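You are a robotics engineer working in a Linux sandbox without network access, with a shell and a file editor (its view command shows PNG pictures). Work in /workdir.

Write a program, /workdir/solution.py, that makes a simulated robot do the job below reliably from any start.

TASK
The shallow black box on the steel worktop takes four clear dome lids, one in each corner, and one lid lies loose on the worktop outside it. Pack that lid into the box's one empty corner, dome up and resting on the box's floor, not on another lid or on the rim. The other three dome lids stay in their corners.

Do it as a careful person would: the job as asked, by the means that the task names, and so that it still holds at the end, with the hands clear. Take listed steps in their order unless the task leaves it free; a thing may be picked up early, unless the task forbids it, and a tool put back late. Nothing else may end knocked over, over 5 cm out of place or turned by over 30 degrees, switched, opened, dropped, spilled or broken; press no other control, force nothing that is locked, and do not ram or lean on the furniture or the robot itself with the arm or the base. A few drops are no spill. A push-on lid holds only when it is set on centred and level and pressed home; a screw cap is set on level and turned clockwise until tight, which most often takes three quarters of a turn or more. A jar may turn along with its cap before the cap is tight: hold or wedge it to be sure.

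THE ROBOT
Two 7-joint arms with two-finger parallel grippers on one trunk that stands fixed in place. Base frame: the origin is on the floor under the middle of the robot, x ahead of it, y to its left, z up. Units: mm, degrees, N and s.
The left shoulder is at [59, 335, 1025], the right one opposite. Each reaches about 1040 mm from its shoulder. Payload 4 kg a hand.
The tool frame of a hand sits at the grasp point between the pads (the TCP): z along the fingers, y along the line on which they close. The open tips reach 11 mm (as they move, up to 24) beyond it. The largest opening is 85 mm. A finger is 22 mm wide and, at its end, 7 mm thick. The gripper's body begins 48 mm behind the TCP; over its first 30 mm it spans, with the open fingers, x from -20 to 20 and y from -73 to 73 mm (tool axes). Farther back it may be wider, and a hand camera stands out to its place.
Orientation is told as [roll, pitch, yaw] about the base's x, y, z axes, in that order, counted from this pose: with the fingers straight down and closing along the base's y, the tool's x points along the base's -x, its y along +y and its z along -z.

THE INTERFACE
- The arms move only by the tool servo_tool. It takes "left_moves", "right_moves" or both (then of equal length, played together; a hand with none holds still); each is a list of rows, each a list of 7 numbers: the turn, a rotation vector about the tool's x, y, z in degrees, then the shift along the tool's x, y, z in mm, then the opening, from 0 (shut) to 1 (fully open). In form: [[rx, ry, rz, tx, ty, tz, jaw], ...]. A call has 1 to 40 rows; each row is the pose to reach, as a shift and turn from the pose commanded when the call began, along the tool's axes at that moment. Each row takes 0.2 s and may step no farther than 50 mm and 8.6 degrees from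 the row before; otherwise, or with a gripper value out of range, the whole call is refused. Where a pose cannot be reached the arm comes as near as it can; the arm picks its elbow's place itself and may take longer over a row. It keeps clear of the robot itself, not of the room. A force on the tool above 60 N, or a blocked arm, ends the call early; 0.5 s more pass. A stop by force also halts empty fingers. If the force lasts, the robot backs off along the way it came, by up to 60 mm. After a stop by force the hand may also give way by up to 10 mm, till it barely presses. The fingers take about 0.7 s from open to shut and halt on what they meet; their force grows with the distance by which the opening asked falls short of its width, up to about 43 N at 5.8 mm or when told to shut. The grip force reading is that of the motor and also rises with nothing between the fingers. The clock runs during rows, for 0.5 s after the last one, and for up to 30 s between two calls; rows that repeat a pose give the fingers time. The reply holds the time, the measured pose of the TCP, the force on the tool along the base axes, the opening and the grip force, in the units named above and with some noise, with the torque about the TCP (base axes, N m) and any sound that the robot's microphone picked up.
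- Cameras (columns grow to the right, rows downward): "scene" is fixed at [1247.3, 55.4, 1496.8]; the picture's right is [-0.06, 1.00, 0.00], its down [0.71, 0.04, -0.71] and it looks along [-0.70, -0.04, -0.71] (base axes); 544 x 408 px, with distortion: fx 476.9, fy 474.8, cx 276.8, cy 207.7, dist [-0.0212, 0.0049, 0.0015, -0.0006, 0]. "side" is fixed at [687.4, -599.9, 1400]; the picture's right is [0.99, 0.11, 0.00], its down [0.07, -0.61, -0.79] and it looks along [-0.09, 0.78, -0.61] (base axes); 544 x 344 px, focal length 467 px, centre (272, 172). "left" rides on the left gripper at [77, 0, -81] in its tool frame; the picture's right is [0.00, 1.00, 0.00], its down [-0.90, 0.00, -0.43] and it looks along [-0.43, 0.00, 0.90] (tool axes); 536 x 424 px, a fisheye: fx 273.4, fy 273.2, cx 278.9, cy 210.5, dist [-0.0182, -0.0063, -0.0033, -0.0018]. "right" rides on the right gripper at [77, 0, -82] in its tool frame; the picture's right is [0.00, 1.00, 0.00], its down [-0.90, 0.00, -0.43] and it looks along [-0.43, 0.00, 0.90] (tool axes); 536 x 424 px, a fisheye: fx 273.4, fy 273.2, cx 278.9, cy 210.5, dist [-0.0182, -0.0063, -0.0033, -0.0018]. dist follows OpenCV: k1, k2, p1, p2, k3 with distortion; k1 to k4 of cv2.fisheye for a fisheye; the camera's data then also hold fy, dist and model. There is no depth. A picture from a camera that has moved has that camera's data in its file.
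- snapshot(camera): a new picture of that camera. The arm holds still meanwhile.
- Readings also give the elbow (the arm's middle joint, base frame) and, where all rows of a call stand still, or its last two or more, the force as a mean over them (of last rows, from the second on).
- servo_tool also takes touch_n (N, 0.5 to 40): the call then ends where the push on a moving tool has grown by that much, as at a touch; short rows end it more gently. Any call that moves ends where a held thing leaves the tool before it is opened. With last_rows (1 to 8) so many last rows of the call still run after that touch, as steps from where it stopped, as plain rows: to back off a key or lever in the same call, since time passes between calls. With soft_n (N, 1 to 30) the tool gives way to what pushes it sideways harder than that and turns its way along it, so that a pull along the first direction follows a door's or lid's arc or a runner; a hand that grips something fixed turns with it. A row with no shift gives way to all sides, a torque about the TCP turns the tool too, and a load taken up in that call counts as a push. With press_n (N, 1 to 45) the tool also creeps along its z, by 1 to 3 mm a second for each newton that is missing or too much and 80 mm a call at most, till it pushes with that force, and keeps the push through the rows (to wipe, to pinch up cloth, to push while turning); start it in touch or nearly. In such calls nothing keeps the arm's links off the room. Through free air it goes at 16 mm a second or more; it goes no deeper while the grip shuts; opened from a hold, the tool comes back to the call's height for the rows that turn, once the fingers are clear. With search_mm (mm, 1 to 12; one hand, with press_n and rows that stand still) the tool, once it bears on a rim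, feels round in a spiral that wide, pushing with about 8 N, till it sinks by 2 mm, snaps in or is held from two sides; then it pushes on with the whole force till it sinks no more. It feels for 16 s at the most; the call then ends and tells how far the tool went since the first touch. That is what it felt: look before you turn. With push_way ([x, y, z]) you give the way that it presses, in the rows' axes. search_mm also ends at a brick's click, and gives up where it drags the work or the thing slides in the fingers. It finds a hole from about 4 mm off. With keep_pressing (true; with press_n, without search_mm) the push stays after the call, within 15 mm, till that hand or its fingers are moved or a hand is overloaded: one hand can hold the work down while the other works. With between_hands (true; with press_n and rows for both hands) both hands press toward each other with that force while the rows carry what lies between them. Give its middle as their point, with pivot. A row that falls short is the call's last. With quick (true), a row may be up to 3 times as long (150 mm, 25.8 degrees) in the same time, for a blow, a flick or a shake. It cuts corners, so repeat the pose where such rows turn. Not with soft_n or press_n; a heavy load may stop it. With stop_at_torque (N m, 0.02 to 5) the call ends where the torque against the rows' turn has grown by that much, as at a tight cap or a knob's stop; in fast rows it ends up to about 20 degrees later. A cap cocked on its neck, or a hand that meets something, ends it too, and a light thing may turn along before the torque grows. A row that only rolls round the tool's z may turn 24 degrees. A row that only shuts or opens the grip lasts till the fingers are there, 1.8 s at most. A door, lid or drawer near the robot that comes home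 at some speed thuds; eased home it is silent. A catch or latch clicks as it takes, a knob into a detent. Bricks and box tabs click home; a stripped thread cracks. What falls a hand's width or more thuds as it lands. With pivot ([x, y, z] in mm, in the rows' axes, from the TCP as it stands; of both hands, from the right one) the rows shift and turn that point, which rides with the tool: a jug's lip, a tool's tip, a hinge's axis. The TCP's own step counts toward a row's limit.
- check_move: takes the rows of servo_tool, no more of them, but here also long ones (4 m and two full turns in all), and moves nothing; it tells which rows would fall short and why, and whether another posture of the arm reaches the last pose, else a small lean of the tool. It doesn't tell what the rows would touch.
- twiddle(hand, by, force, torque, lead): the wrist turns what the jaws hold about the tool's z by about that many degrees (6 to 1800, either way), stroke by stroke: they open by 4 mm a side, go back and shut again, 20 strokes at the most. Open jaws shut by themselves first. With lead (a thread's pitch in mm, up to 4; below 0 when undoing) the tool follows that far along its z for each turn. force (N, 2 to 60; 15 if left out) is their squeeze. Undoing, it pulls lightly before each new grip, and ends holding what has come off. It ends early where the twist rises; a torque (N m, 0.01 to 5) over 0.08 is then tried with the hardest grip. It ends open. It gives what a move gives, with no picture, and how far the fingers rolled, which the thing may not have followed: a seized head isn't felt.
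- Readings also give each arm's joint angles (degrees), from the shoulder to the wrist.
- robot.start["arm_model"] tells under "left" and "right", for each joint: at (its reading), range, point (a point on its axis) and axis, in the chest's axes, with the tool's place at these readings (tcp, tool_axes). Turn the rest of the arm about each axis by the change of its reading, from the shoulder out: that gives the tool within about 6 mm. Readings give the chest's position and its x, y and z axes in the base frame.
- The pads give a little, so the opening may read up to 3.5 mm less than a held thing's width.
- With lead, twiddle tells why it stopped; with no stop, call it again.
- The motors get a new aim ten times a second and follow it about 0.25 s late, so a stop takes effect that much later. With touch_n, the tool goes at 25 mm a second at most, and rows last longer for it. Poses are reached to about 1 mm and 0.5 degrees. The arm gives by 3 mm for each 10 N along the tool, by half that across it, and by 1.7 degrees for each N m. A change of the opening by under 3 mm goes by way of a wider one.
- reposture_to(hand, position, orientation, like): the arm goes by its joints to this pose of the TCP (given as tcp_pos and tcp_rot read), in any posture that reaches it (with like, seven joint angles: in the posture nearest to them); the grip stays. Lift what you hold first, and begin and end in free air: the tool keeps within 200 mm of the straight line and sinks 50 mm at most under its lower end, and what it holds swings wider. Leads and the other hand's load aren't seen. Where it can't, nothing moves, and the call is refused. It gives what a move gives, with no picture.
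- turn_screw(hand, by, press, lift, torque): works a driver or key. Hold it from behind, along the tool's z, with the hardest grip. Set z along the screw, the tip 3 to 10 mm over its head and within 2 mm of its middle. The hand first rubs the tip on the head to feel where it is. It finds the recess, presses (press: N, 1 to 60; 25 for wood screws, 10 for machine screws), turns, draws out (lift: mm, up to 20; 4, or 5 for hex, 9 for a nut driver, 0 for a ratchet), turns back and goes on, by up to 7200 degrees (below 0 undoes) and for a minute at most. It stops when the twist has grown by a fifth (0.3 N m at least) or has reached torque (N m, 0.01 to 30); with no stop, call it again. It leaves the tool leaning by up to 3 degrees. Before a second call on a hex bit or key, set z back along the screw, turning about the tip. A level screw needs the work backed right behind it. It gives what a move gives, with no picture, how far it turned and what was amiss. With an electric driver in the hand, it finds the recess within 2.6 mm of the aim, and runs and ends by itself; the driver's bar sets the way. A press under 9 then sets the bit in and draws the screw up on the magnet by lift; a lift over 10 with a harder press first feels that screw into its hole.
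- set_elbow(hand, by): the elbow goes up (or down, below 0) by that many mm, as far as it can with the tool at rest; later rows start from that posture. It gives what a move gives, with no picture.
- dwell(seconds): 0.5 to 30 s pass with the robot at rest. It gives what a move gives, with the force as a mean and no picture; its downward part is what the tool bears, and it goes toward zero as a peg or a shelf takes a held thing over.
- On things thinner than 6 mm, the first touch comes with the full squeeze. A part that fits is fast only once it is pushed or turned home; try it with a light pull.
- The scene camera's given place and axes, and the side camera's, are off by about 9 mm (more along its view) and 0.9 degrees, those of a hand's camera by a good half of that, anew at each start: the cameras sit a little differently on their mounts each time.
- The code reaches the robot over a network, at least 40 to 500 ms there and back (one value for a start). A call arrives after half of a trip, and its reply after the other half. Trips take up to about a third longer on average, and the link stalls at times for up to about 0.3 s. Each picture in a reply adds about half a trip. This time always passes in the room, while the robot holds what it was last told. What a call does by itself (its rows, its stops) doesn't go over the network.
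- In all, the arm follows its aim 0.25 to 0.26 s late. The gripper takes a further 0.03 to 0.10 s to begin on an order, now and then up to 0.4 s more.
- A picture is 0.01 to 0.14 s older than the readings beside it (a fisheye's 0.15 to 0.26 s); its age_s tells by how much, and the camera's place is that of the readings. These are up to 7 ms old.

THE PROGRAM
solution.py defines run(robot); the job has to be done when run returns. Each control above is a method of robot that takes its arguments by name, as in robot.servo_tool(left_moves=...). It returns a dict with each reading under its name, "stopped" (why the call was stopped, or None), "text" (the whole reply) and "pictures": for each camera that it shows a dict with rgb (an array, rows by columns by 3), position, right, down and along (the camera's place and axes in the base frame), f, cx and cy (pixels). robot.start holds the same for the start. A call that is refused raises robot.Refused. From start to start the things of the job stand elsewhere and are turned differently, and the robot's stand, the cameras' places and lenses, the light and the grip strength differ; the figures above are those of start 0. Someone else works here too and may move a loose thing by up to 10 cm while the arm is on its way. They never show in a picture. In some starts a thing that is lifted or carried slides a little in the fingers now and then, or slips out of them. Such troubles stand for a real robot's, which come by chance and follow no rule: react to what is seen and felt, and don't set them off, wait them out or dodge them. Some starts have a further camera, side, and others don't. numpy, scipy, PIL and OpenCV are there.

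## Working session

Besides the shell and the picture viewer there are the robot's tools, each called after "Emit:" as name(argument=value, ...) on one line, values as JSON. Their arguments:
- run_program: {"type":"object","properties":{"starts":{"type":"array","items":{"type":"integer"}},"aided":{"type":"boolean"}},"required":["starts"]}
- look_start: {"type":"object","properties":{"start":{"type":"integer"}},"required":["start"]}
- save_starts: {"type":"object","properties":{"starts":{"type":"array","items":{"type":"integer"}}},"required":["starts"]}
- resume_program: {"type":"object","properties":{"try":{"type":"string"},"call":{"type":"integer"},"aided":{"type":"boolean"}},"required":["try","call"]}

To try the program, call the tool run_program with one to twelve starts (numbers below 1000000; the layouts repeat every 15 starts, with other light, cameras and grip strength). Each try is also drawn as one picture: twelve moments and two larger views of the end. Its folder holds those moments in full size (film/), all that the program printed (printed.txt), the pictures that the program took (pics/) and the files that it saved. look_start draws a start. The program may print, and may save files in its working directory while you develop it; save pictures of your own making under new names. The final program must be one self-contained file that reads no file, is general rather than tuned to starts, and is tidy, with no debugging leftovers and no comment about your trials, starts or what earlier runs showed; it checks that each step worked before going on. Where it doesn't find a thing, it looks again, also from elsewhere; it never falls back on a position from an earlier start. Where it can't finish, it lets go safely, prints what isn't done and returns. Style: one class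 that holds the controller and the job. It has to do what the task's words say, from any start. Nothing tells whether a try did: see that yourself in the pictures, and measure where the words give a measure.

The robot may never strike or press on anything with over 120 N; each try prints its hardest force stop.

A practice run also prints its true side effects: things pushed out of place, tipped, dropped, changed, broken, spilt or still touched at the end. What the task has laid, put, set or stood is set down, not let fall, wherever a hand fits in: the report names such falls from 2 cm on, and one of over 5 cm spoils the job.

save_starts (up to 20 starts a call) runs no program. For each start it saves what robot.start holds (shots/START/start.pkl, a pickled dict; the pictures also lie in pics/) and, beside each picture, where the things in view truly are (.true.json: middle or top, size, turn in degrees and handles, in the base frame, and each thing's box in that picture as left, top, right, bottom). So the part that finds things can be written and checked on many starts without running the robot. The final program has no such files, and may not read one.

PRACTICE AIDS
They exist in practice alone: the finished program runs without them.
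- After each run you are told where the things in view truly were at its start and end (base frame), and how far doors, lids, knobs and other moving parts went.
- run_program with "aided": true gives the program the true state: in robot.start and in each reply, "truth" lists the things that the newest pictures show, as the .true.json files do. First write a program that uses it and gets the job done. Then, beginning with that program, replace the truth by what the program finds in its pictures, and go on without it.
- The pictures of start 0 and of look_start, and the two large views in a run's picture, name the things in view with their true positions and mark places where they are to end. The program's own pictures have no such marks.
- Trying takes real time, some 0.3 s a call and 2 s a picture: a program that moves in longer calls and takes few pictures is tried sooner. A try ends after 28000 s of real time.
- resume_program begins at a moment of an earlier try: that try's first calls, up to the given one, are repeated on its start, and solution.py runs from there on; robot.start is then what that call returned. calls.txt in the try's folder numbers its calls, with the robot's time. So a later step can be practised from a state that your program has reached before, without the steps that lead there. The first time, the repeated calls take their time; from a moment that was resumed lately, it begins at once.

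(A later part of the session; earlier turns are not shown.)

```bash
cd /workdir/runs/021_start7 && cut -c1-260 trace.txt | head -190
```

```text
  #1 t3.4 left 9 [491.9, 230.7, 1038.4] [-0.1, 0.1, 179.9] op 85.2 0.0 F [-1.6, -1.0, 0.6]  
  #1 t3.4 right 9 [469.6, -273.8, 1073.3] [-0.1, 0.1, 179.8] op 85.2 0.0 F [0.2, -0.1, -1.0]  
  #2 t6.4 left 10 [689.8, 230.8, 1079.1] [0.4, 39.8, -179.7] op 85.2 0.0 F [-0.1, 0.3, 0.7]  
  #2 t6.4 right 10 [690.7, -228.4, 1079.7] [0.4, 39.9, -179.6] op 85.2 0.1 F [0.4, 0.4, 0.3]  
  #3 snap left pic1 [([797.0, -180.0, 822.0], 0, 800.0), ([811.0, 166.0, 825.0], 0, 803.0), ([821.0, 57.0, 825.0], 0, 803.0), ([911.0, 175.0, 825.0], 0, 803.0)]
  #4 snap right pic2 [([797.0, -180.0, 822.0], 0, 800.0)]
  #5 t13.2 right 10 [519.5, -400.1, 1078.3] [-0.3, 30.0, 179.9] op 85.2 0.1 F [0.3, 0.6, -0.3]  
  #6 t15.6 left 7 [791.6, 136.7, 1017.7] [-0.4, 32.0, 164.8] op 85.2 0.0 F [0.0, -0.1, 0.5]  
  #7 snap left pic3 [([797.0, -180.0, 822.0], 0, 800.0)]
view_box_from_above (True, array([865.2, 116.5,  95.1]), {0: array([55.4, 50.4,  3. ]), 1: array([-55.7,  50.1,   3. ]), 3: array([ 55.1, -50.5,   3. ])})
  #8 t26.7 left 16 [520.0, 402.0, 1080.4] [0.2, 30.1, 179.8] op 85.2 0.0 F [0.0, -0.6, -0.1]  
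  #9 t30.2 right 13 [750.2, -236.5, 970.3] [0.0, 31.8, -168.5] op 85.2 0.1 F [0.4, -0.8, -0.3]  
  #10 snap right pic4 [([797.0, -180.0, 822.0], 0, 800.0)]
  #11 t33.4 right 5 [730.9, -145.7, 970.7] [0.0, 32.3, -168.0] op 85.2 0.0 F [0.1, -0.8, -0.7]  
  #12 snap right pic5 [([797.0, -180.0, 822.0], 0, 800.0)]
confirm_lid (array([ 798.3, -179.6,  800. ]), array([  0.,   0., 100.]))
plan_grip namespace(hand='left', lean=42, height=11, spot=None, worth=np.float64(-1.31713429788278))
  #13 t44.8 right 14 [522.4, -400.6, 1077.4] [-0.2, 30.0, -179.8] op 85.2 0.1 F [-0.3, 0.4, 0.5]  
  #14 t53.0 left 36 [799.1, -180.9, 889.8] [0.0, 41.8, 145.2] op 85.2 0.1 F [-0.6, 0.3, 0.0]  
  #15 snap left pic6 [([801.0, -278.0, 822.0], 0, 800.0)]
hover_over_lid SETBACK the lid has been moved out of this hand's reach
pick_up SETBACK the lid has been moved out of this hand's reach
work_round SETBACK the lid has been moved out of this hand's reach
  #16 t56.6 left 5 [799.8, -180.0, 927.8] [0.0, 41.8, 145.2] op 85.2 0.0 F [-0.3, -0.6, 0.1]  
  #17 t60.4 left 14 [790.9, 135.4, 1019.3] [0.1, 32.4, 164.7] op 85.2 0.2 F [-0.2, -0.1, 0.2]  
  #18 snap left pic7 [([801.0, -278.0, 822.0], 0, 800.0)]
view_box_from_above (True, array([865.7, 116. ,  95. ]), {0: array([55.5, 50.4,  3. ]), 1: array([-55.7,  50.2,   3. ]), 3: array([ 55.1, -50.5,   3. ])})
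  #19 t66.8 left 16 [519.6, 401.9, 1078.7] [0.2, 29.7, 179.8] op 85.2 0.1 F [0.0, 0.5, 0.3]  
  #20 t69.9 right 11 [743.0, -330.8, 971.9] [0.3, 31.8, -176.0] op 85.2 0.1 F [0.4, 0.3, 0.8]  
  #21 snap right pic8 [([801.0, -278.0, 822.0], 0, 800.0)]
  #22 t73.2 right 5 [738.8, -238.4, 969.9] [-0.3, 32.1, -175.9] op 85.2 0.0 F [0.3, -0.4, -1.4]  
  #23 snap right pic9 [([801.0, -278.0, 822.0], 0, 800.0)]
confirm_lid (array([ 802.1, -277.8,  800. ]), array([  0.,   0., 100.]))
plan_grip namespace(hand='right', lean=30, height=11, spot=array([ 811.9, -217.2,  800. ]), worth=np.float64(0.6141187611629183))
  #24 t86.4 right 7 [807.5, -277.3, 892.2] [0.0, 30.1, -175.0] op 85.2 0.1 F [0.2, -0.9, 0.5]  
  #25 snap right pic10 [([801.0, -278.0, 822.0], 0, 800.0)]
  #26 t89.5 right 3 [803.3, -278.6, 889.4] [0.0, 30.1, -175.0] op 85.2 0.0 F [-0.5, -0.9, 0.5]  
  #27 snap right pic11 [([801.0, -278.0, 822.0], 0, 800.0)]
hover_over_lid [ 799.9 -278.1  800. ]
  #28 t93.0 right 5 [803.5, -277.2, 864.2] [0.0, 30.1, -175.0] op 85.2 0.0 F [0.5, -0.5, 0.0]  
  #29 snap right pic12 [([801.0, -278.0, 822.0], 0, 800.0)]
  #30 t97.3 right 11 [804.2, -278.5, 825.7] [0.0, 30.1, -175.0] op 85.2 0.1 F [0.3, 0.3, 0.0]  
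  #31 t98.9 right 2 [804.3, -278.5, 826.0] [0.0, 30.1, -175.0] op 78.0 40.7 F [-0.3, -0.2, 0.2]  
pick_up namespace(hand='right', lean=30, height=11, spot=array([ 811.9, -217.2,  800. ]), worth=np.float64(0.6141187611629183), heading=5, offset=array([-16.6,  -0. ,  20.4]), width=78.0, droop=np.float64(0.0))
  #32 t100.7 right 4 [804.5, -278.1, 844.5] [0.0, 30.1, -175.0] op 78.0 40.3 F [0.4, 0.0, 0.3]  
  #33 t102.7 right 5 [815.4, -215.9, 844.6] [0.3, 29.7, -169.8] op 78.0 40.8 F [0.1, 0.5, 0.8]  
  #34 t104.5 right 4 [815.4, -217.1, 832.9] [0.3, 29.7, -169.9] op 78.0 40.9 F [-0.2, -0.2, 0.2]  
  #35 t107.0 right 11 [815.6, -216.5, 825.5] [0.3, 29.8, -169.8] op 78.0 40.6 F [0.7, 0.9, 0.1] stopped in row 8 (right hand): the force on the tool changed by as much as was asked; the commanded pose now l 
lower_onto (np.True_, array([ 811.4, -217.4,  799.5]))
  #36 t108.6 right 2 [815.6, -216.6, 825.4] [0.3, 29.8, -169.8] op 83.9 0.0 F [0.0, -0.5, 0.6]  
  #37 t111.0 right 7 [815.2, -216.7, 890.5] [0.4, 29.7, -169.8] op 83.9 0.1 F [-0.1, 0.3, -0.6]  
  #38 t112.3 right 2 [815.3, -216.6, 890.8] [0.4, 29.8, -169.8] op 83.9 0.1 F [0.4, 0.0, 0.2]  
work_round False
  #39 t114.1 right 4 [815.6, -216.9, 924.6] [0.4, 29.8, -169.8] op 83.9 0.0 F [-0.4, -0.2, 0.3]  
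  #40 t116.1 right 5 [815.3, -216.4, 964.9] [0.4, 29.8, -169.8] op 83.9 0.1 F [0.5, 0.2, -0.3]  
  #41 t120.1 right 15 [521.0, -400.2, 1080.2] [-0.3, 30.0, -179.9] op 83.9 0.0 F [0.5, -0.2, 0.1]  
  #42 t124.2 left 16 [791.4, 135.1, 1018.9] [-0.2, 32.1, 164.7] op 85.2 0.0 F [0.4, 0.3, -0.8]  
  #43 snap left pic13 [([813.0, -217.0, 822.0], 0, 800.0)]
view_box_from_above (True, array([865.6, 116.3,  95.1]), {0: array([55.5, 50.4,  3. ]), 1: array([-55.7,  50.2,   3. ]), 3: array([ 55.2, -50.6,   3. ])})
  #44 t130.7 left 16 [520.1, 401.0, 1081.1] [0.2, 30.0, -180.0] op 85.2 0.0 F [0.2, -0.2, -0.1]  
  #45 t134.0 right 12 [757.2, -272.0, 969.7] [-0.3, 31.9, -171.5] op 83.9 0.0 F [0.0, 0.2, -0.2]  
  #46 snap right pic14 [([813.0, -217.0, 822.0], 0, 800.0)]
  #47 t136.7 right 5 [749.1, -182.8, 967.1] [0.2, 31.8, -171.3] op 83.9 0.0 F [0.4, -0.2, 0.3]  
  #48 snap right pic15 [([813.0, -217.0, 822.0], 0, 800.0)]
confirm_lid (array([ 814.1, -217. ,  800. ]), array([  0.,   0., 100.]))
plan_grip namespace(hand='left', lean=48, height=14, spot=None, worth=np.float64(-2.7871221690910675))
  #49 t146.8 right 14 [519.6, -401.1, 1082.1] [-0.2, 30.1, -179.7] op 83.9 0.1 F [0.5, 0.7, 0.8]  
  #50 t155.4 left 38 [811.9, -215.9, 889.7] [-0.1, 48.0, 144.8] op 85.2 0.1 F [-0.2, 0.5, -0.5]  
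  #51 snap left pic16 [([813.0, -217.0, 822.0], 0, 800.0)]
hover_over_lid [ 812.8 -216.6  800. ]
  #52 t158.8 left 5 [812.7, -216.3, 865.9] [0.0, 48.1, 144.8] op 85.2 0.0 F [-0.3, -0.6, -0.1]  
  #53 snap left pic17 [([813.0, -217.0, 822.0], 0, 800.0)]
  #54 t163.2 left 11 [812.8, -216.9, 829.3] [0.0, 48.0, 145.4] op 85.2 0.1 F [0.5, 0.0, 0.1]  
  #55 t165.0 left 2 [812.7, -216.9, 829.4] [0.0, 48.0, 145.4] op 75.3 40.8 F [0.1, -1.1, 0.2]  
pick_up namespace(hand='left', lean=48, height=14, spot=None, worth=np.float64(-2.7871221690910675), heading=-35, offset=array([-21.6,   0. ,  19.9]), width=75.3, droop=np.float64(0.0))
plan_way [array([-179. ,  -15.3,    3. ]), array([-55.4, -48.5,   3. ])]
  #56 t167.0 left 4 [812.6, -216.4, 848.6] [0.0, 48.0, 145.4] op 75.3 40.7 F [0.2, 0.2, 0.2]  
  #57 t170.2 left 11 [895.8, -61.8, 845.7] [0.2, 47.7, 175.0] op 75.3 40.9 F [-0.7, 0.1, 0.3]  
  #58 snap left pic18 [([897.0, -62.0, 839.0], 1, 816.0)]
follow_box [865.6 116.3  95.1]
  #59 t173.2 left 5 [895.5, -60.8, 872.7] [0.3, 47.7, 175.0] op 75.3 40.9 F [0.1, -0.1, 0.8]  
  #60 t175.5 left 4 [902.6, -19.8, 876.7] [-0.3, 48.5, 174.8] op 62.9 33.6 F [1.1, -1.2, 3.5]  
work_round SETBACK the lid slid in the fingers
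  #61 t177.6 left 3 [903.7, -18.6, 881.0] [-0.4, 48.3, 174.8] op 62.9 24.2 F [-0.5, 0.4, 0.6]  
  #62 t179.2 left 3 [903.0, -20.7, 884.8] [-0.4, 48.3, 174.8] op 62.9 24.7 F [0.3, -0.1, 0.1]  
  #63 t180.9 left 4 [907.1, -63.0, 886.0] [-0.5, 48.2, 174.9] op 60.4 0.5 F [-0.8, -0.8, 1.3] stopped in row 4 (left hand): the held thing left the tool; the commanded pose is now the measured one 
work_round SETBACK the lid slipped out of the fingers
  #64 t182.7 left 2 [906.8, -62.9, 885.5] [-0.6, 48.2, 174.7] op 84.9 0.1 F [-0.2, 0.3, 0.5]  
  #65 t184.7 left 5 [907.3, -62.2, 926.1] [-0.5, 48.2, 174.8] op 84.9 0.0 F [-0.1, 0.0, -0.7]  
  #66 t187.8 left 11 [790.3, 136.3, 1020.8] [0.3, 31.9, 164.9] op 84.9 0.0 F [0.0, 0.6, 0.1]  
  #67 snap left pic19 [([886.0, -91.0, 822.0], 0, 800.0), ([813.0, 174.0, 825.0], 0, 803.0), ([823.0, 64.0, 825.0], 0, 803.0), ([912.0, 183.0, 825.0], 0, 803.0)]
view_box_from_above (True, array([867.6, 124.2,  95.5]), {0: array([55.2, 50.6,  3. ]), 1: array([-56.5,  50.4,   3. ]), 3: array([ 54.8, -50. ,   3. ])})
  #68 t193.9 left 16 [518.9, 397.9, 1080.2] [-0.2, 30.1, -180.0] op 84.9 0.1 F [-0.6, 0.1, 0.5]  
  #69 t198.4 right 18 [865.0, -124.3, 970.0] [-0.1, 31.8, -162.4] op 83.9 0.0 F [0.0, -0.4, -0.5]  
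  #70 snap right pic20 [([886.0, -91.0, 822.0], 0, 800.0)]
  #71 t201.1 right 5 [836.8, -37.8, 970.5] [0.0, 32.4, -162.3] op 83.9 0.1 F [0.1, -0.7, -0.7]  
  #72 snap right pic21 [([886.0, -91.0, 822.0], 0, 800.0)]
confirm_lid (array([886.4, -91.3, 800. ]), array([  0.,   0., 100.]))
plan_grip namespace(hand='left', lean=48, height=14, spot=None, worth=np.float64(-2.8036215038272996))
  #73 t212.4 right 20 [519.2, -400.2, 1081.5] [0.1, 29.9, 180.0] op 83.9 0.1 F [0.0, -0.6, 0.3]  
  #74 t220.4 left 35 [886.9, -89.6, 889.7] [-0.4, 47.9, 164.9] op 84.9 0.0 F [-0.5, -0.2, 0.2]  
  #75 snap left pic22 [([886.0, -91.0, 822.0], 0, 800.0)]
hover_over_lid [885.6 -90.4 800. ]
  #76 t224.0 left 5 [884.7, -91.6, 864.8] [0.3, 48.4, 165.1] op 84.9 0.1 F [1.1, -0.1, 0.1]  
  #77 snap left pic23 [([886.0, -91.0, 822.0], 0, 800.0)]
  #78 t228.4 left 11 [884.6, -89.9, 829.1] [0.3, 47.8, 165.1] op 84.9 0.0 F [0.1, -0.6, -1.6]  
  #79 t230.0 left 2 [885.2, -89.6, 830.5] [-0.3, 47.9, 164.6] op 78.4 41.2 F [0.0, 0.1, 2.2]  
pick_up namespace(hand='left', lean=48, height=14, spot=None, worth=np.float64(-2.8036215038272996), heading=-15, offset=array([-22.2,   0. ,  20.9]), width=78.4, droop=np.float64(0.0))
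plan_way [array([-179.4,   -3.3,    3. ]), array([-55.4, -48.5,   3. ])]
  #80 t231.9 left 4 [884.0, -89.1, 848.1] [-0.1, 47.8, 164.8] op 78.4 40.9 F [-0.1, 0.0, 0.3]  
  #81 t234.1 left 5 [888.2, -55.0, 849.0] [0.0, 48.0, -179.6] op 78.4 40.6 F [0.2, -0.3, 0.3]  
  #82 snap left pic24 [([891.0, -55.0, 840.0], 0, 818.0)]
follow_box [867.7 124.5  95.7]
  #83 t237.0 left 5 [887.8, -55.4, 873.1] [0.0, 48.0, -179.6] op 78.4 40.8 F [-0.7, -0.7, 0.5]  
  #84 t239.5 left 4 [898.4, -13.4, 876.9] [-0.2, 48.1, 179.5] op 51.2 0.0 F [1.3, -0.3, 2.9]  
work_round SETBACK the lid slipped out of the fingers
  #85 t241.3 left 2 [899.0, -12.3, 873.3] [-0.2, 47.8, 179.5] op 85.3 0.0 F [0.6, 0.3, -0.1]  
  #86 t243.4 left 6 [899.6, -11.9, 926.5] [-0.2, 47.8, 179.5] op 85.3 0.1 F [-0.6, -0.9, -0.4]  
  #87 t246.2 left 9 [793.4, 144.8, 1018.5] [0.1, 32.2, 165.7] op 85.3 0.1 F [0.1, -0.4, 0.6]  
  #88 snap left pic25 [([942.0, -18.0, 840.0], 31, 791.0), ([824.0, 64.0, 825.0], 0, 803.0), ([912.0, 184.0, 825.0], 0, 803.0)]
view_box_from_above (True, array([868.5, 124.7,  95.8]), {0: array([55.1, 50.8,  3. ]), 1: array([-56.2,  50.7,   3. ]), 3: array([ 55. , -49.7,   3. ])})
  #89 t252.4 left 16 [519.9, 400.6, 1079.1] [0.2, 29.9, 179.7] op 85.3 0.2 F [-1.2, 0.1, -0.7]  
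  #90 t257.2 right 19 [858.7, -74.4, 969.6] [0.0, 32.0, -159.0] op 83.9 0.0 F [-1.3, 0.6, 0.1]  
  #91 snap right pic26 [([942.0, -18.0, 840.0], 31, 791.0)]
  #92 t259.9 right 5 [828.5, 5.2, 970.1] [0.1, 32.1, -159.0] op 83.9 0.1 F [0.2, 0.9, 0.2]  
  #93 snap right pic27 [([942.0, -18.0, 840.0], 31, 791.0)]
confirm_lid (array([939.6,  -6.9, 828.7]), array([  5., -51.,  86.]))
plan_grip namespace(hand='left', lean=54, height=20, spot=array([944.8, -57.5, 800. ]), worth=np.float64(-5.6981937647565015))
  #94 t271.2 right 21 [517.3, -398.2, 1080.5] [0.1, 29.7, 179.9] op 83.9 0.0 F [-0.4, -1.0, 0.1]  
  #95 t278.8 left 33 [939.2, -2.3, 918.5] [-0.2, 53.9, 140.0] op 85.3 0.0 F [0.0, 0.6, 0.3]  
  #96 snap left pic28 [([942.0, -18.0, 840.0], 31, 791.0)]
hover_over_lid [940.   -6.4 828.7]
  #97 t281.9 left 5 [938.4, -5.1, 894.6] [-0.2, 53.9, 140.0] op 85.3 0.0 F [0.2, -0.1, -0.8]  
  #98 snap left pic29 [([942.0, -18.0, 840.0], 31, 791.0)]
  #99 t285.9 left 9 [938.0, -5.6, 864.0] [-0.2, 53.9, 140.0] op 85.3 0.2 F [0.4, -0.6, -0.1]  
  #100 t287.8 left 2 [938.3, -6.7, 868.1] [0.0, 54.5, 140.0] op 59.0 8.0 F [-1.2, 0.1, 3.1]  
pick_up namespace(hand='left', lean=54, height=20, spot=array([944.8, -57.5, 800. ]), worth=np.float64(-5.6981937647565015), heading=-40, offset=array([-31.6,  -0. ,  23.6]), width=59.0, droop=np.float64(22.919194333497416))
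  #101 t289.7 left 3 [938.6, -5.1, 872.2] [-0.3, 54.2, 139.9] op 60.0 0.0 F [0.3, 0.6, 0.1] stopped in row 3 (left hand): the held thing left the tool; the commanded pose is now the measured one 
work_round SETBACK the lid slipped out of the fingers
  #102 t291.4 left 2 [938.6, -5.2, 872.3] [-0.3, 54.2, 139.9] op 85.2 0.1 F [0.1, 0.5, 0.3]  
  #103 t293.6 left 6 [938.7, -4.5, 925.7] [-0.3, 54.2, 139.9] op 85.2 0.0 F [0.4, -1.3, -0.4]  
  #104 t296.6 left 10 [792.6, 145.3, 1019.1] [-0.1, 32.1, 165.2] op 85.2 0.1 F [-0.4, 0.6, 0.4]  
  #105 snap left pic30 [([954.0, -24.0, 839.0], 28, 792.0), ([825.0, 65.0, 825.0], 0, 803.0), ([912.0, 185.0, 825.0], 0, 803.0)]
view_box_from_above (True, array([868.9, 125.6,  96.1]), {0: array([55.2, 50.7,  3. ]), 1: array([-56.5,  50.6,   3. ]), 3: array([ 54.9, -49.8,   3. ])})
  #106 t302.8 left 16 [522.1, 396.6, 1079.1] [0.2, 29.9, -179.6] op 85.2 0.1 F [-0.3, 0.1, -0.4]  
  #107 t308.0 right 21 [898.4, -68.4, 971.1] [-0.1, 41.0, -159.9] op 83.9 0.1 F [0.0, -0.2, 0.1]  
  #108 snap right pic31 [([954.0, -24.0, 839.0], 28, 792.0)]
  #109 t310.7 right 5 [867.6, 15.7, 968.8] [-0.2, 41.1, -159.4] op 83.9 0.0 F [-0.1, 0.2, 0.2]  
  #110 snap right pic32 [([954.0, -24.0, 839.0], 28, 792.0)]
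confirm_lid (array([952.4, -14.2, 823.3]), array([  4., -40.,  91.]))
plan_grip namespace(hand='right', lean=57, height=17, spot=array([956.8, -55.1, 800. ]), worth=np.float64(-4.156954815900423))
  #111 t318.6 right 7 [950.1, -16.9, 914.9] [0.4, 56.8, -140.0] op 83.9 0.0 F [-0.2, 0.2, -0.4]  
  #112 snap right pic33 [([954.0, -24.0, 839.0], 28, 792.0)]
  #113 t321.0 right 3 [950.7, -15.6, 912.6] [-0.1, 57.2, -139.9] op 83.9 0.1 F [0.3, -0.1, -0.1]  
  #114 snap right pic34 [([954.0, -24.0, 839.0], 28, 792.0)]
hover_over_lid [951.4 -15.6 823.3]
  #115 t323.8 right 5 [949.0, -16.3, 889.4] [0.4, 56.7, -139.5] op 83.9 0.1 F [-0.8, -0.5, -0.2]  
  #116 snap right pic35 [([954.0, -24.0, 839.0], 28, 792.0)]
  #117 t327.6 right 10 [948.8, -17.4, 854.4] [-0.1, 57.1, -139.9] op 83.9 0.0 F [-0.1, -0.7, -0.1]  
  #118 t329.3 right 2 [949.7, -18.9, 862.1] [-0.5, 57.5, -140.2] op 69.8 40.9 F [-1.0, -3.5, 5.0]  
pick_up namespace(hand='right', lean=57, height=17, spot=array([956.8, -55.1, 800. ]), worth=np.float64(-4.156954815900423), heading=40, offset=array([-30.7,  -0. ,  24. ]), width=69.8, droop=np.float64(18.099780616873108))
  #119 t330.9 right 3 [949.5, -19.3, 865.2] [-0.2, 57.3, -140.0] op 66.9 35.0 F [-1.2, -1.9, 2.6]  
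work_round SETBACK the lid slid in the fingers
  #120 t332.5 right 3 [949.4, -17.1, 871.0] [-0.3, 57.1, -140.4] op 64.9 35.1 F [0.3, -0.2, -0.3]  
  #121 t334.0 right 3 [949.0, -19.0, 873.0] [-0.5, 57.2, -140.0] op 64.9 35.2 F [-0.3, -0.5, 0.5]  
  #122 t335.8 right 4 [952.6, -57.2, 873.1] [-0.4, 57.2, -140.0] op 64.5 34.6 F [-0.1, 0.1, 0.3]  
  #123 t338.0 right 6 [954.1, -56.3, 862.8] [-0.1, 57.5, -139.7] op 64.5 34.3 F [-0.6, 1.1, 4.4]  
  #124 t340.7 right 15 [955.2, -54.7, 860.7] [0.8, 58.2, -138.7] op 64.5 33.1 F [-0.1, -0.6, -0.4] stopped in row 8 (right hand): the force on the tool changed by as much as was asked; the commanded pose now l 
lower_onto (np.True_, array([958.8, -52.1, 811.2]))
  #125 t342.2 right 2 [955.2, -54.7, 860.6] [0.8, 58.2, -138.7] op 70.0 0.1 F [0.9, -0.3, -0.4]  
  #126 t344.0 right 4 [955.5, -54.6, 889.6] [0.8, 58.2, -138.7] op 70.0 0.0 F [-0.3, 0.3, 0.4]  
  #127 t345.6 right 2 [955.3, -55.0, 889.8] [0.8, 58.2, -138.7] op 84.9 0.1 F [0.2, -1.4, 0.6]  
work_round False
  #128 t347.5 right 5 [955.5, -54.3, 926.0] [0.8, 58.2, -138.7] op 84.9 0.1 F [0.4, -0.2, 0.0]  
  #129 t349.5 right 5 [955.5, -55.2, 964.4] [0.8, 58.2, -138.7] op 84.9 0.1 F [-0.1, 0.4, -0.3]  
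  #130 t355.1 right 23 [519.5, -398.9, 1080.5] [0.0, 29.9, -179.9] op 84.9 0.0 F [-0.6, -0.1, 0.5]  
  #131 t359.0 left 15 [794.9, 145.0, 1019.0] [-0.3, 32.0, 165.4] op 85.2 0.1 F [-0.9, 0.2, 0.1]  
  #132 snap left pic36 [([965.0, -54.0, 822.0], 0, 800.0), ([816.0, 182.0, 825.0], 0, 803.0), ([832.0, 73.0, 825.0], 0, 803.0), ([914.0, 197.0, 825.0], 0, 803.0)]
view_box_from_above (True, array([873.7, 137.3,  98.7]), {0: array([54.2, 50.7,  3. ]), 1: array([-57. ,  51.4,   3. ]), 3: array([ 53.2, -48.9,   3. ])})
  #133 t365.2 left 16 [518.8, 400.6, 1081.6] [0.3, 29.8, 179.9] op 85.2 0.1 F [-0.6, 0.2, 0.2]  
  #134 t370.2 right 20 [917.4, -112.9, 970.7] [-0.2, 41.1, -162.8] op 84.9 0.0 F [-1.2, -0.2, 0.2]  
  #135 snap right pic37 [([965.0, -54.0, 822.0], 0, 800.0)]
  #136 t373.4 right 5 [888.4, -27.4, 971.8] [-0.3, 41.1, -162.8] op 84.9 0.1 F [-0.6, -0.3, 1.0]  
  #137 snap right pic38 [([965.0, -54.0, 822.0], 0, 800.0)]
confirm_lid (array([966.2, -53.3, 800. ]), array([  0.,   0., 100.]))
plan_grip namespace(hand='right', lean=57, height=20, spot=None, worth=np.float64(-11.23788805290523))
  #138 t381.3 right 7 [962.7, -56.0, 889.7] [0.3, 57.0, -165.2] op 84.9 0.1 F [-0.3, 0.0, 0.1]  
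  #139 snap right pic39 [([965.0, -54.0, 822.0], 0, 800.0)]
hover_over_lid [965.3 -53.8 800. ]
  #140 t384.7 right 5 [961.4, -54.6, 864.5] [0.3, 57.0, -164.7] op 84.9 0.0 F [0.4, 0.1, 0.3]  
```

View /workdir/runs/021_start7/film.png

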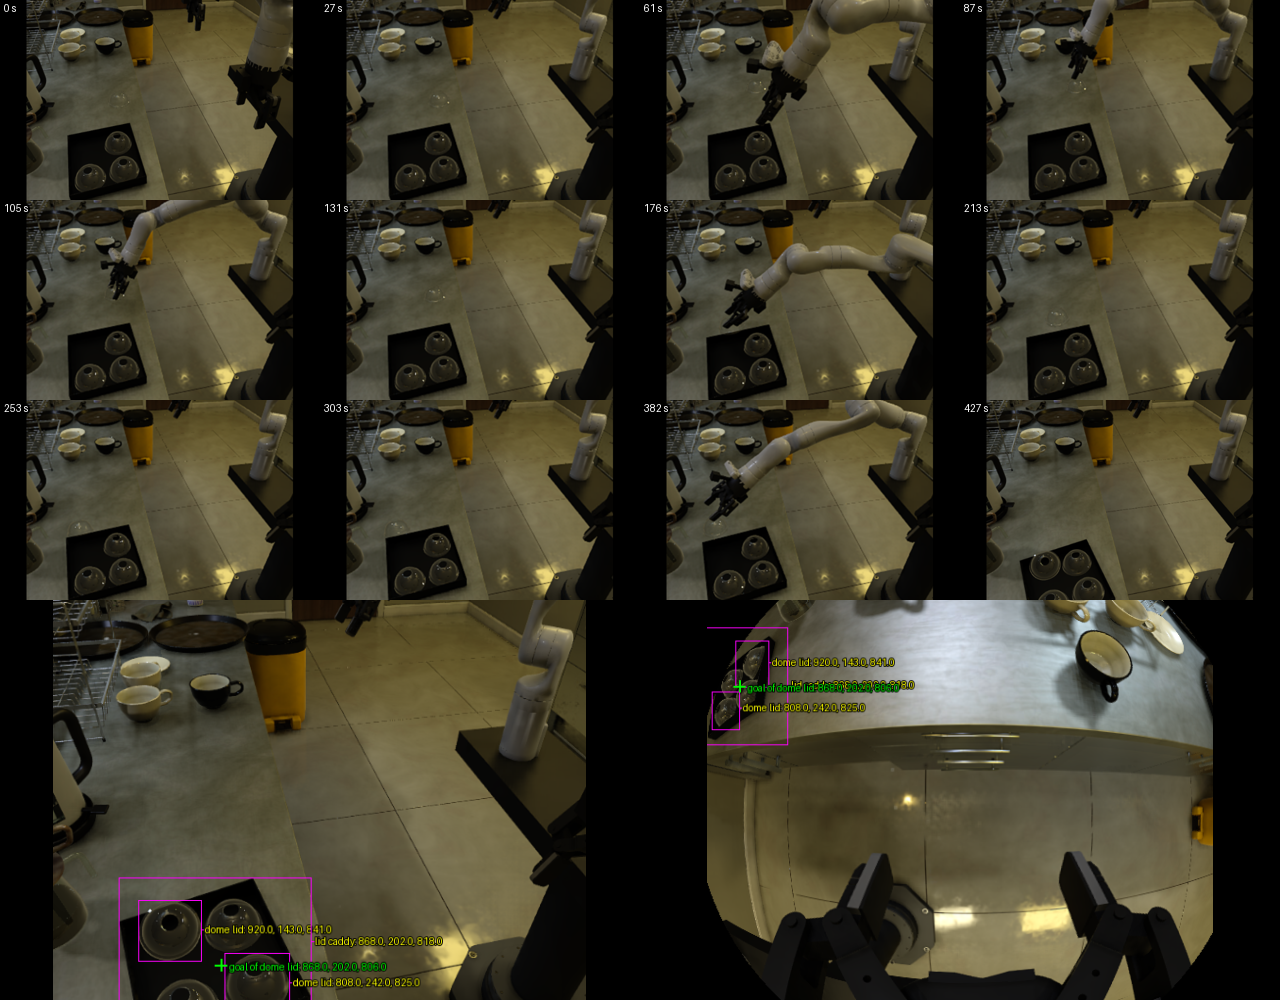

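```bash
cd /workdir/runs/021_start7 && cut -c1-230 trace.txt | tail -n +191; for s in 0 2 3; do echo "== $s"; grep -n -B6 -A22 "slid in" ../021_start$s/trace.txt | cut -c1-200; done
```

```text
  #141 snap right pic40 [([965.0, -54.0, 822.0], 0, 800.0)]
  #142 t388.5 right 9 [962.1, -55.1, 834.3] [0.2, 57.0, -164.7] op 84.9 0.1 F [0.4, 0.3, -0.5]  
  #143 t390.1 right 2 [962.7, -53.6, 835.5] [0.1, 57.0, -164.9] op 72.3 41.4 F [0.2, -0.4, 0.8]  
pick_up namespace(hand='right', lean=57, height=20, spot=None, worth=np.float64(-11.23788805290523), heading=15, offset=array([-28.5,   0. ,  21.3]), width=72.3, droop=np.float64(0.0))
plan_way [array([-179.3,  -48.4,    3. ]), array([-55.3, -48.4,   3. ])]
  #144 t392.0 right 4 [961.9, -54.4, 852.1] [0.3, 57.0, -164.7] op 72.3 40.3 F [-0.5, 0.0, -0.7]  
  #145 t393.6 right 3 [946.5, -33.1, 854.4] [-0.5, 57.0, -170.2] op 72.3 40.9 F [-0.2, 0.5, -0.8]  
  #146 snap right pic41 [([949.0, -32.0, 841.0], 0, 819.0)]
follow_box [873.7 137.3  98.7]
  #147 t396.7 right 5 [945.9, -32.6, 879.5] [-0.5, 57.0, -170.2] op 72.3 40.6 F [-1.1, -0.2, -0.1]  
  #148 t398.5 right 4 [939.9, 7.7, 878.1] [0.1, 56.8, -170.0] op 72.3 40.6 F [0.4, -1.0, 0.7]  
  #149 t400.8 right 4 [935.4, 47.3, 882.3] [0.1, 57.2, -170.1] op 62.7 32.2 F [-0.4, -1.3, 3.1]  
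work_round SETBACK the lid slid in the fingers
plan_way [array([-98.2, -49.8,  36.4]), array([-55.3, -48.4,   3. ])]
  #150 t402.9 right 3 [934.3, 49.1, 885.1] [0.0, 56.9, -170.1] op 62.7 24.9 F [0.4, 0.9, 1.0]  
  #151 t404.5 right 3 [936.6, 46.8, 888.3] [0.4, 57.3, -169.8] op 62.7 24.9 F [0.8, 0.4, -0.5]  
  #152 t406.2 right 4 [927.8, 87.8, 890.8] [-0.3, 57.1, -165.2] op 62.7 24.5 F [-1.2, -0.4, 2.0]  
  #153 t408.0 right 4 [927.0, 90.1, 890.1] [0.5, 57.1, -154.6] op 62.2 23.4 F [-0.4, -0.5, 3.3]  
  #154 snap right pic42 [([937.0, 92.0, 864.0], 12, 830.0), ([833.0, 101.0, 825.0], 0, 803.0), ([909.0, 227.0, 825.0], 0, 803.0), ([812.0, 209.0, 825.0], 0, 803.0)]
follow_box [873.2 174.  101.5]
look_into_corner (array([-34.3,  -0. ,  31.4]), array([-91.3, -43.6,  44.2]), array([-55.2, -48.4,   3. ]))
work_round SETBACK the place for the lid is out of this hand's reach
plan_way [array([-91.3, -43.6,  44.2]), array([-55.2, -48.4,   3. ])]
  #155 t411.0 right 3 [925.4, 126.6, 890.1] [0.6, 57.1, -154.4] op 62.2 24.0 F [-1.5, -1.8, 5.5]  
work_round SETBACK the place for the lid is out of this hand's reach
plan_way [array([-55.2, -49.3,  44.2]), array([-55.2, -48.4,   3. ])]
work_round SETBACK the place for the lid is out of this hand's reach
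plan_way [array([-55.2, -49.3,  44.2]), array([-55.2, -48.4,   3. ])]
work_round SETBACK the place for the lid is out of this hand's reach
plan_way [array([-55.2, -49.3,  44.2]), array([-55.2, -48.4,   3. ])]
work_round SETBACK the place for the lid is out of this hand's reach
  #156 t413.0 right 11 [925.8, 127.5, 890.2] [0.9, 57.3, -154.3] op 62.2 24.1 F [0.2, -0.5, 2.5] stopped in row 5 (right hand): the force on the tool changed by as much as was asked; the commanded pose now l 
lower_onto (np.False_, array([933.1, 130.5, 844.4]))
  #157 t414.6 right 2 [925.5, 127.5, 889.3] [-0.5, 57.2, -155.5] op 68.5 0.0 F [-0.1, -0.9, 0.6]  
  #158 t416.2 right 2 [925.6, 127.5, 889.6] [-0.5, 57.2, -155.5] op 85.1 0.1 F [0.6, 0.2, 0.1]  
  #159 t418.1 right 5 [925.7, 127.5, 925.3] [-0.4, 57.2, -155.4] op 85.1 0.1 F [0.0, -0.4, -0.2]  
  #160 t420.1 right 5 [925.2, 128.0, 965.6] [-0.4, 57.2, -155.4] op 85.1 0.1 F [-0.4, -0.2, 0.8]  
  #161 t426.4 left 27 [519.8, 400.4, 1079.3] [0.3, 29.8, 179.9] op 85.2 0.0 F [-0.7, 0.5, 0.9]  
  #161 t426.4 right 27 [522.0, -401.4, 1082.6] [0.1, 29.6, -179.8] op 85.1 0.1 F [0.8, -0.6, 0.1]  
== 0
37-  #28 t62.5 right 4 [753.9, 112.5, 869.6] [0.0, 30.1, 179.7] op 80.8 42.4 F [0.1, -0.5, -0.1]  
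38-  #29 t65.5 right 12 [752.6, 117.9, 869.7] [0.1, 30.3, -129.8] op 80.8 43.3 F [0.3, -0.2, 0.0]  
39-  #30 snap right pic10 [([751.0, 115.0, 866.0], 1, 843.0)]
40-follow_box [802.2 164.6   1.9]
41-look_into_corner (array([-16.7,  -0. ,  20.3]), array([-53.9, -48.1,  43.8]), array([-54.9, -48.5,   3. ]))
42-  #31 t69.0 right 10 [753.7, 118.5, 835.3] [0.1, 30.2, -129.8] op 77.2 42.8 F [-0.4, 0.4, 0.2]  
43:lower_onto SETBACK the lid slid in the fingers
44:work_round SETBACK the lid slid in the fingers
45-plan_way [array([-52.8, -47.6,   2.2]), array([-54.9, -48.5,   3. ])]
46-  #32 t71.0 right 7 [752.9, 118.1, 877.3] [0.1, 30.3, -129.8] op 77.2 42.7 F [-0.8, 0.1, -0.6]  
47-  #33 t72.3 right 3 [752.6, 118.2, 875.9] [0.2, 30.1, -134.9] op 77.2 42.6 F [0.5, -0.9, -0.7]  
48-  #34 snap right pic11 [([748.0, 115.0, 869.0], 3, 845.0)]
49-follow_box [802.3 164.7   1.9]
50-look_into_corner (array([-20.3,  -0. ,  26.5]), array([-54.3, -47.8,  42.8]), array([-55. , -48.5,   3. ]))
51-  #35 t75.8 right 10 [751.9, 117.6, 844.2] [0.2, 30.1, -134.9] op 77.2 42.6 F [-0.3, -0.8, 0.8]  
52-  #36 t79.1 right 12 [752.9, 117.9, 832.7] [-0.3, 30.3, -135.1] op 76.9 43.0 F [-0.2, 0.0, 0.2] stopped in row 12 (right hand): the force on the tool changed by as much as was asked; the commanded 
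53-lower_onto (np.True_, array([749.8, 115. , 799.6]))
54-  #37 t80.3 right 2 [752.9, 117.8, 832.6] [-0.3, 30.2, -135.0] op 82.8 0.0 F [-1.1, -0.2, -0.3]  
55-  #38 t82.1 right 6 [752.4, 118.4, 890.0] [-0.2, 30.3, -135.0] op 82.8 0.1 F [-0.7, -0.5, -0.9]  
56-  #39 t83.2 right 2 [752.3, 118.4, 889.7] [-0.2, 30.2, -135.0] op 85.4 0.1 F [-1.0, -0.4, -0.6]  
57-work_round False
58-  #40 t84.8 right 5 [752.6, 117.6, 925.3] [-0.2, 30.2, -135.0] op 85.4 0.0 F [-0.3, 0.5, 0.0]  
59-  #41 t86.4 right 5 [753.3, 118.6, 965.5] [-0.2, 30.2, -135.0] op 85.4 0.0 F [0.5, 0.5, -0.5]  
60-  #42 t91.7 right 23 [517.8, -401.2, 1080.0] [-0.3, 30.3, 180.0] op 85.4 0.0 F [0.5, 0.6, 0.1]  
61-  #43 t94.9 left 13 [727.2, 181.7, 1019.3] [0.2, 32.2, 167.3] op 85.2 0.0 F [0.0, 0.9, 0.2]  
62-  #44 snap left pic12 [([748.0, 115.0, 825.0], 0, 803.0)]
63-view_box_from_above (True, array([802.8, 163.6,   1.8]), {0: array([56. , 50.3,  3. ]), 1: array([-55.5,  50.2,   3. ]), 2: array([-56., -48.,   3.]), 3: array([ 56.2, -50.6,   3. ])})
64-work_round True
65-  #45 t100.1 left 13 [521.2, 400.6, 1082.3] [-0.1, 30.1, 179.8] op 85.2 0.0 F [-0.4, -0.3, 0.1]  
66-  #45 t100.1 right 13 [521.8, -399.4, 1079.3] [0.1, 29.9, -179.8] op 85.4 0.1 F [-0.1, -0.4, 0.3]  
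== 2
42-  #33 t75.8 left 12 [823.9, 308.5, 870.4] [-0.2, 36.0, -124.9] op 79.0 22.7 F [-0.5, 0.4, 0.0]  
43-  #34 snap left pic10 [([824.0, 309.0, 867.0], 2, 844.0)]
44-follow_box [773.5 252.7   4.2]
45-look_into_corner (array([-17.2,  -0. ,  20.5]), array([53.1, 50.6, 43.7]), array([54.9, 48.5,  3. ]))
46-  #35 t77.7 left 3 [824.5, 306.4, 870.2] [-0.2, 36.0, -125.0] op 79.0 22.3 F [-0.1, -0.7, -0.4]  
47-  #36 t80.1 left 10 [825.4, 305.1, 844.0] [0.0, 36.2, -124.9] op 68.6 22.7 F [-0.7, 0.4, 1.3] stopped in row 9 (left hand): the force on the tool changed by as much as was asked; the commanded pose
48:lower_onto SETBACK the lid slid in the fingers
49:work_round SETBACK the lid slid in the fingers
50-plan_way [array([54.5, 47.1,  1.8]), array([54.9, 48.5,  3. ])]
51-  #37 t82.1 left 7 [825.5, 305.7, 885.7] [0.0, 36.2, -124.9] op 68.6 23.0 F [0.1, 1.1, 0.8]  
52-  #38 t86.9 left 21 [825.8, 303.5, 885.3] [0.3, 35.9, 145.2] op 68.6 22.7 F [0.7, -0.2, 0.1]  
53-  #39 snap left pic11 [([830.0, 301.0, 866.0], 0, 844.0)]
54-follow_box [773.2 252.5   4.2]
55-look_into_corner (array([-20.8,  -0. ,  37. ]), array([59.8, 43.9, 43.1]), array([54.9, 48.5,  3. ]))
56-  #40 t88.9 left 3 [820.6, 308.1, 885.0] [0.3, 35.8, 145.2] op 68.6 22.5 F [-0.3, 0.4, 1.2]  
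57-  #41 t91.5 left 10 [820.4, 308.4, 852.5] [0.3, 35.9, 145.2] op 68.6 22.9 F [0.5, -0.3, -0.1]  
58-  #42 t94.0 left 11 [820.7, 308.6, 844.4] [0.2, 35.9, 145.1] op 68.6 23.0 F [-0.8, -0.6, 0.9] stopped in row 10 (left hand): the force on the tool changed by as much as was asked; the commanded pos
59-lower_onto (np.True_, array([824.6, 305.7, 802.2]))
60-  #43 t95.1 left 2 [820.7, 308.7, 844.4] [0.2, 35.8, 145.2] op 74.2 0.1 F [-0.8, -0.3, -0.3]  
61-  #44 t96.7 left 5 [822.1, 307.3, 891.0] [0.2, 35.9, 145.1] op 74.2 0.1 F [-0.2, 0.4, 0.4]  
62-  #45 t97.8 left 2 [822.1, 307.3, 890.9] [0.2, 35.9, 145.1] op 85.2 0.0 F [1.1, -0.4, 0.4]  
63-work_round False
64-  #46 t99.2 left 4 [822.2, 306.4, 924.9] [0.2, 35.9, 145.1] op 85.2 0.0 F [0.5, 0.3, -0.8]  
65-  #47 t101.4 left 8 [695.8, 263.4, 1020.1] [-0.2, 31.8, 173.4] op 85.2 0.0 F [-0.6, 0.2, 0.0]  
66-  #48 snap left pic12 [([825.0, 306.0, 825.0], 0, 803.0)]
67-view_box_from_above (True, array([774.2, 252.2,   4. ]), {0: array([56.4, 49. ,  3. ]), 1: array([-55.4,  50.5,   3. ]), 2: array([-55.3, -50.8,   3. ]), 3: array([ 55.9, -50.5,   3. ])})
68-work_round True
69-  #49 t106.2 left 10 [519.9, 399.9, 1079.6] [0.3, 30.2, -180.0] op 85.2 0.0 F [-0.2, 0.1, -0.1]  
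70-  #49 t106.2 right 10 [520.4, -399.9, 1079.7] [0.4, 30.1, -179.6] op 85.2 0.1 F [-0.4, -0.3, 0.8]  
== 3
27-  #21 t58.4 left 11 [769.3, -26.4, 826.8] [0.2, 29.9, 155.3] op 85.3 0.1 F [0.2, -0.4, -0.3]  
28-  #22 t59.6 left 2 [769.3, -26.5, 827.1] [0.2, 29.9, 155.4] op 79.0 38.7 F [-0.1, 0.2, 0.4]  
29-pick_up namespace(hand='left', lean=30, height=11, spot=None, worth=np.float64(0.2769267418095811), heading=-25, offset=array([-17.1,  -0. ,  21.4]), width=79.0, droop=np.float64(0.0))
30-plan_way [array([-179.4,   23.5,    3. ]), array([-54.7, -48.5,   3. ])]
31-  #23 t61.2 left 4 [769.8, -26.6, 845.0] [0.2, 29.9, 155.4] op 79.0 38.3 F [-1.1, 0.3, 0.4]  
32-  #24 t64.9 left 15 [884.0, 207.1, 844.9] [0.0, 29.9, -160.4] op 73.2 38.5 F [-0.1, -0.1, -0.8]  
33:work_round SETBACK the lid slid in the fingers
34-  #25 t67.1 left 11 [884.5, 206.8, 841.5] [0.6, 30.3, -160.2] op 73.2 39.0 F [0.2, 0.2, 0.7] stopped in row 8 (left hand): the force on the tool changed by as much as was asked; the commanded pose 
35-lower_onto (np.True_, array([880.9, 205.2, 802.7]))
36-  #26 t68.5 left 2 [883.6, 206.8, 841.6] [-0.2, 30.2, -160.1] op 78.8 0.2 F [0.3, 0.3, -0.7]  
37-  #27 t70.4 left 6 [884.4, 206.8, 889.6] [-0.1, 30.2, -160.1] op 78.8 0.2 F [-0.5, -1.0, 0.8]  
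38-  #28 t71.6 left 2 [884.3, 206.6, 889.7] [-0.1, 30.2, -160.1] op 84.9 0.1 F [0.4, 0.1, 0.0]  
39-work_round False
40-  #29 t73.2 left 5 [884.1, 207.0, 925.6] [-0.1, 30.2, -160.1] op 84.9 0.1 F [-0.3, 0.4, 0.3]  
41-  #30 t75.8 left 10 [732.2, 367.9, 1020.7] [0.2, 31.8, -177.0] op 84.9 0.1 F [0.5, 0.4, -0.7]  
42-  #31 snap left pic9 [([878.0, 198.0, 822.0], 0, 800.0)]
43-view_box_from_above (True, array([808.9, 372.3, 120.4]), {0: array([56. , 50.5,  3. ]), 1: array([-56. ,  50.4,   3. ]), 3: array([ 55.5, -50.9,   3. ])})
44-  #32 t79.8 left 10 [815.3, 171.1, 968.4] [0.1, 31.7, 171.1] op 84.9 0.0 F [-0.1, -0.3, -0.4]  
45-  #33 snap left pic10 [([878.0, 198.0, 822.0], 0, 800.0)]
46-  #34 t82.1 left 5 [829.1, 257.5, 970.3] [-0.1, 32.2, 171.0] op 84.9 0.0 F [0.4, 0.4, 0.1]  
47-  #35 snap left pic11 [([878.0, 198.0, 822.0], 0, 800.0)]
48-confirm_lid (array([879.9, 196.8, 800. ]), array([  0.,   0., 100.]))
49-plan_grip namespace(hand='left', lean=30, height=11, spot=None, worth=np.float64(0.29094970964695405))
50-  #36 t94.4 left 8 [884.3, 195.8, 891.6] [-0.3, 30.3, 150.1] op 84.9 0.1 F [0.3, -0.6, -0.1]  
51-  #37 snap left pic12 [([878.0, 198.0, 822.0], 0, 800.0)]
52-  #38 t96.8 left 3 [880.6, 196.0, 889.5] [0.1, 30.0, 144.9] op 84.9 0.1 F [-0.2, -0.6, 0.5]  
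53-  #39 snap left pic13 [([878.0, 198.0, 822.0], 0, 800.0)]
54-hover_over_lid [877.8 197.5 800. ]
55-  #40 t99.6 left 5 [881.5, 194.9, 864.4] [0.1, 29.9, 144.9] op 84.9 0.0 F [0.5, -1.1, -0.2]  
```

```bash
cd /workdir && python - <<'EOF'
import pickle
L=pickle.load(open('runs/021_start7/log.pkl','rb'))
e=L[20]
for k,v in e.items():
    if k not in('pictures','truth','arm_model','text'): print(k,v)
print(e['text'][:1500])
EOF
tail -5 runs/021_start7/calls.txt; ls -la --time-style=full-iso runs/021_start*/log.pkl
```

```text
cam right
call 70
stopped None
time 198.4
left_tcp_pos [519.1, 397.9, 1080.3]
left_tcp_rot [-0.2, 30.1, -180.0]
left_ft_force [-0.1, -0.4, -0.7]
left_wrist_torque [-0.02, 0.0, -0.02]
left_opening 84.9
left_finger_force 0.0
left_joint angles [65.1, 23.1, 105.0, 108.0, -47.1, 59.4, 54.4]
left_elbow [143.7, 181.3, 1410.4]
right_tcp_pos [865.0, -124.3, 970.0]
right_tcp_rot [-0.1, 31.8, -162.4]
right_ft_force [0.0, -0.4, -0.5]
right_wrist_torque [0.02, -0.02, 0.05]
right_opening 83.9
right_finger_force 0.0
right_joint angles [25.1, 60.1, 44.0, 37.3, -47.5, 60.9, 20.0]
right_elbow [393.9, -181.7, 1231.1]
chest position [0.1, -0.0, 1024.9]
chest axes [[1.0, 0.0, 0.0], [0.0, 1.0, 0.0], [0.0, 0.0, 1.0]]
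left joints allow a turn about the tool's z of [230.0, -250.0]
right joints allow a turn about the tool's z of [200.0, -160.0]
taken 
left_mean force [-0.21, -0.1, -0.06]
right_mean force [-0.19, -0.06, -0.1]
stopped in row 8 (right hand) the force on the tool changed by as much as was asked; the commanded pose now lies on the row's line, as far along as the tool got
stopped in row 4 (left hand) the held thing left the tool; the commanded pose is now the measured one
taken
157 414.6 s servo_tool
158 416.2 s servo_tool
159 418.1 s servo_tool
160 420.1 s servo_tool
161 426.4 s servo_tool
-rw-r--r-- 1 agent agent 10812355 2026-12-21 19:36:45.300961490 +0000 runs/021_start0/log.pkl
-rw-r--r-- 1 agent agent 12865311 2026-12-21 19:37:54.340964384 +0000 runs/021_start1/log.pkl
-rw-r--r-- 1 agent agent 10815590 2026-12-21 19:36:33.964961015 +0000 runs/021_start2/log.pkl
-rw-r--r-- 1 agent agent 14235545 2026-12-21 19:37:48.544964141 +0000 runs/021_start3/log.pkl
-rw-r--r-- 1 agent agent 10125739 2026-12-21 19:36:45.596961503 +0000 runs/021_start4/log.pkl
-rw-r--r-- 1 agent agent 14233243 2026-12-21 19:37:27.324963252 +0000 runs/021_start5/log.pkl
-rw-r--r-- 1 agent agent 14916664 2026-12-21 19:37:16.756962809 +0000 runs/021_start6/log.pkl
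-rw-r--r-- 1 agent agent 31360468 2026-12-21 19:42:01.012974723 +0000 runs/021_start7/log.pkl
```

```bash
cd /workdir && python - <<'EOF'
import pickle,glob,numpy as np
np.set_printoptions(precision=2,suppress=True,linewidth=200)
for f in sorted(glob.glob('runs/02[01]_start*/log.pkl')):
    L=pickle.load(open(f,'rb'))
    A=np.array([e[e['cam']+'_mean force'] for e in L[1:] if e['cam']+'_mean force' in e])
    B=np.array([e[e['cam']+'_ft_force'] for e in L[1:]])
    print(f[5:17],len(A),A.mean(0),A.std(0),np.abs(A).max(0),'|',B.std(0))
EOF
```

```text
020_start0/l 22 [-0.15  0.04  0.18] [0.19 0.13 0.46] [0.39 0.25 1.59] | [0.48 0.58 0.51]
020_start1/l 192 [-0.1  -0.03 -0.08] [0.11 0.21 0.08] [0.22 0.34 0.17] | [0.5  0.5  0.48]
020_start11/ 187 [-0.09 -0.02 -0.01] [0.15 0.2  0.02] [0.23 0.25 0.16] | [0.49 0.51 0.5 ]
020_start13/ 14 [0.06 0.05 0.01] [0.1  0.09 0.08] [0.17 0.17 0.23] | [0.45 0.44 0.54]
020_start14/ 211 [0.09 0.01 0.01] [0.1  0.15 0.22] [0.23 0.2  0.31] | [0.54 0.49 0.5 ]
020_start2/l 200 [0.07 0.24 0.02] [0.17 0.12 0.07] [0.46 0.32 0.36] | [0.5  0.48 0.5 ]
020_start3/l 10 [-0.13 -0.02 -0.02] [0.08 0.07 0.08] [0.24 0.13 0.17] | [0.5  0.54 0.41]
020_start4/l 77 [-0.31  0.08  0.59] [0.18 0.09 0.32] [0.39 0.39 0.82] | [0.51 0.54 0.48]
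020_start5/l 21 [-0.07  0.15  0.28] [0.11 0.22 0.61] [0.43 1.03 2.88] | [0.64 0.41 0.51]
020_start7/l 7 [0.02 0.05 0.12] [0.08 0.04 0.08] [0.17 0.14 0.17] | [0.38 0.51 0.56]
020_start8/l 198 [ 0.07 -0.02 -0.05] [0.06 0.08 0.12] [0.24 0.14 1.21] | [0.49 0.52 0.42]
021_start0/l 4 [-0.01  0.    0.45] [0.01 0.01 0.31] [0.03 0.01 0.63] | [0.38 0.46 0.49]
021_start1/l 8 [ 0.03 -0.01  0.16] [0.29 0.13 0.2 ] [0.44 0.17 0.5 ] | [0.47 0.59 0.53]
021_start2/l 4 [0.05 0.2  0.05] [0.02 0.13 0.06] [0.09 0.28 0.08] | [0.48 0.42 0.33]
021_start3/l 9 [-0.11  0.   -0.01] [0.05 0.16 0.09] [0.21 0.43 0.15] | [0.36 0.5  0.42]
021_start4/l 3 [0.03 0.03 0.29] [0.08 0.11 0.25] [0.15 0.19 0.46] | [0.36 0.5  0.47]
021_start5/l 10 [-0.1   0.1  -0.13] [0.13 0.02 0.08] [0.22 0.11 0.18] | [0.4  0.54 0.55]
021_start6/l 9 [-0.02  0.14 -0.17] [0.04 0.14 0.21] [0.08 0.24 0.32] | [0.64 0.45 0.53]
021_start7/l 30 [ 0.02 -0.06  0.11] [0.15 0.09 0.3 ] [0.3  0.29 1.3 ] | [0.47 0.45 0.7 ]
```

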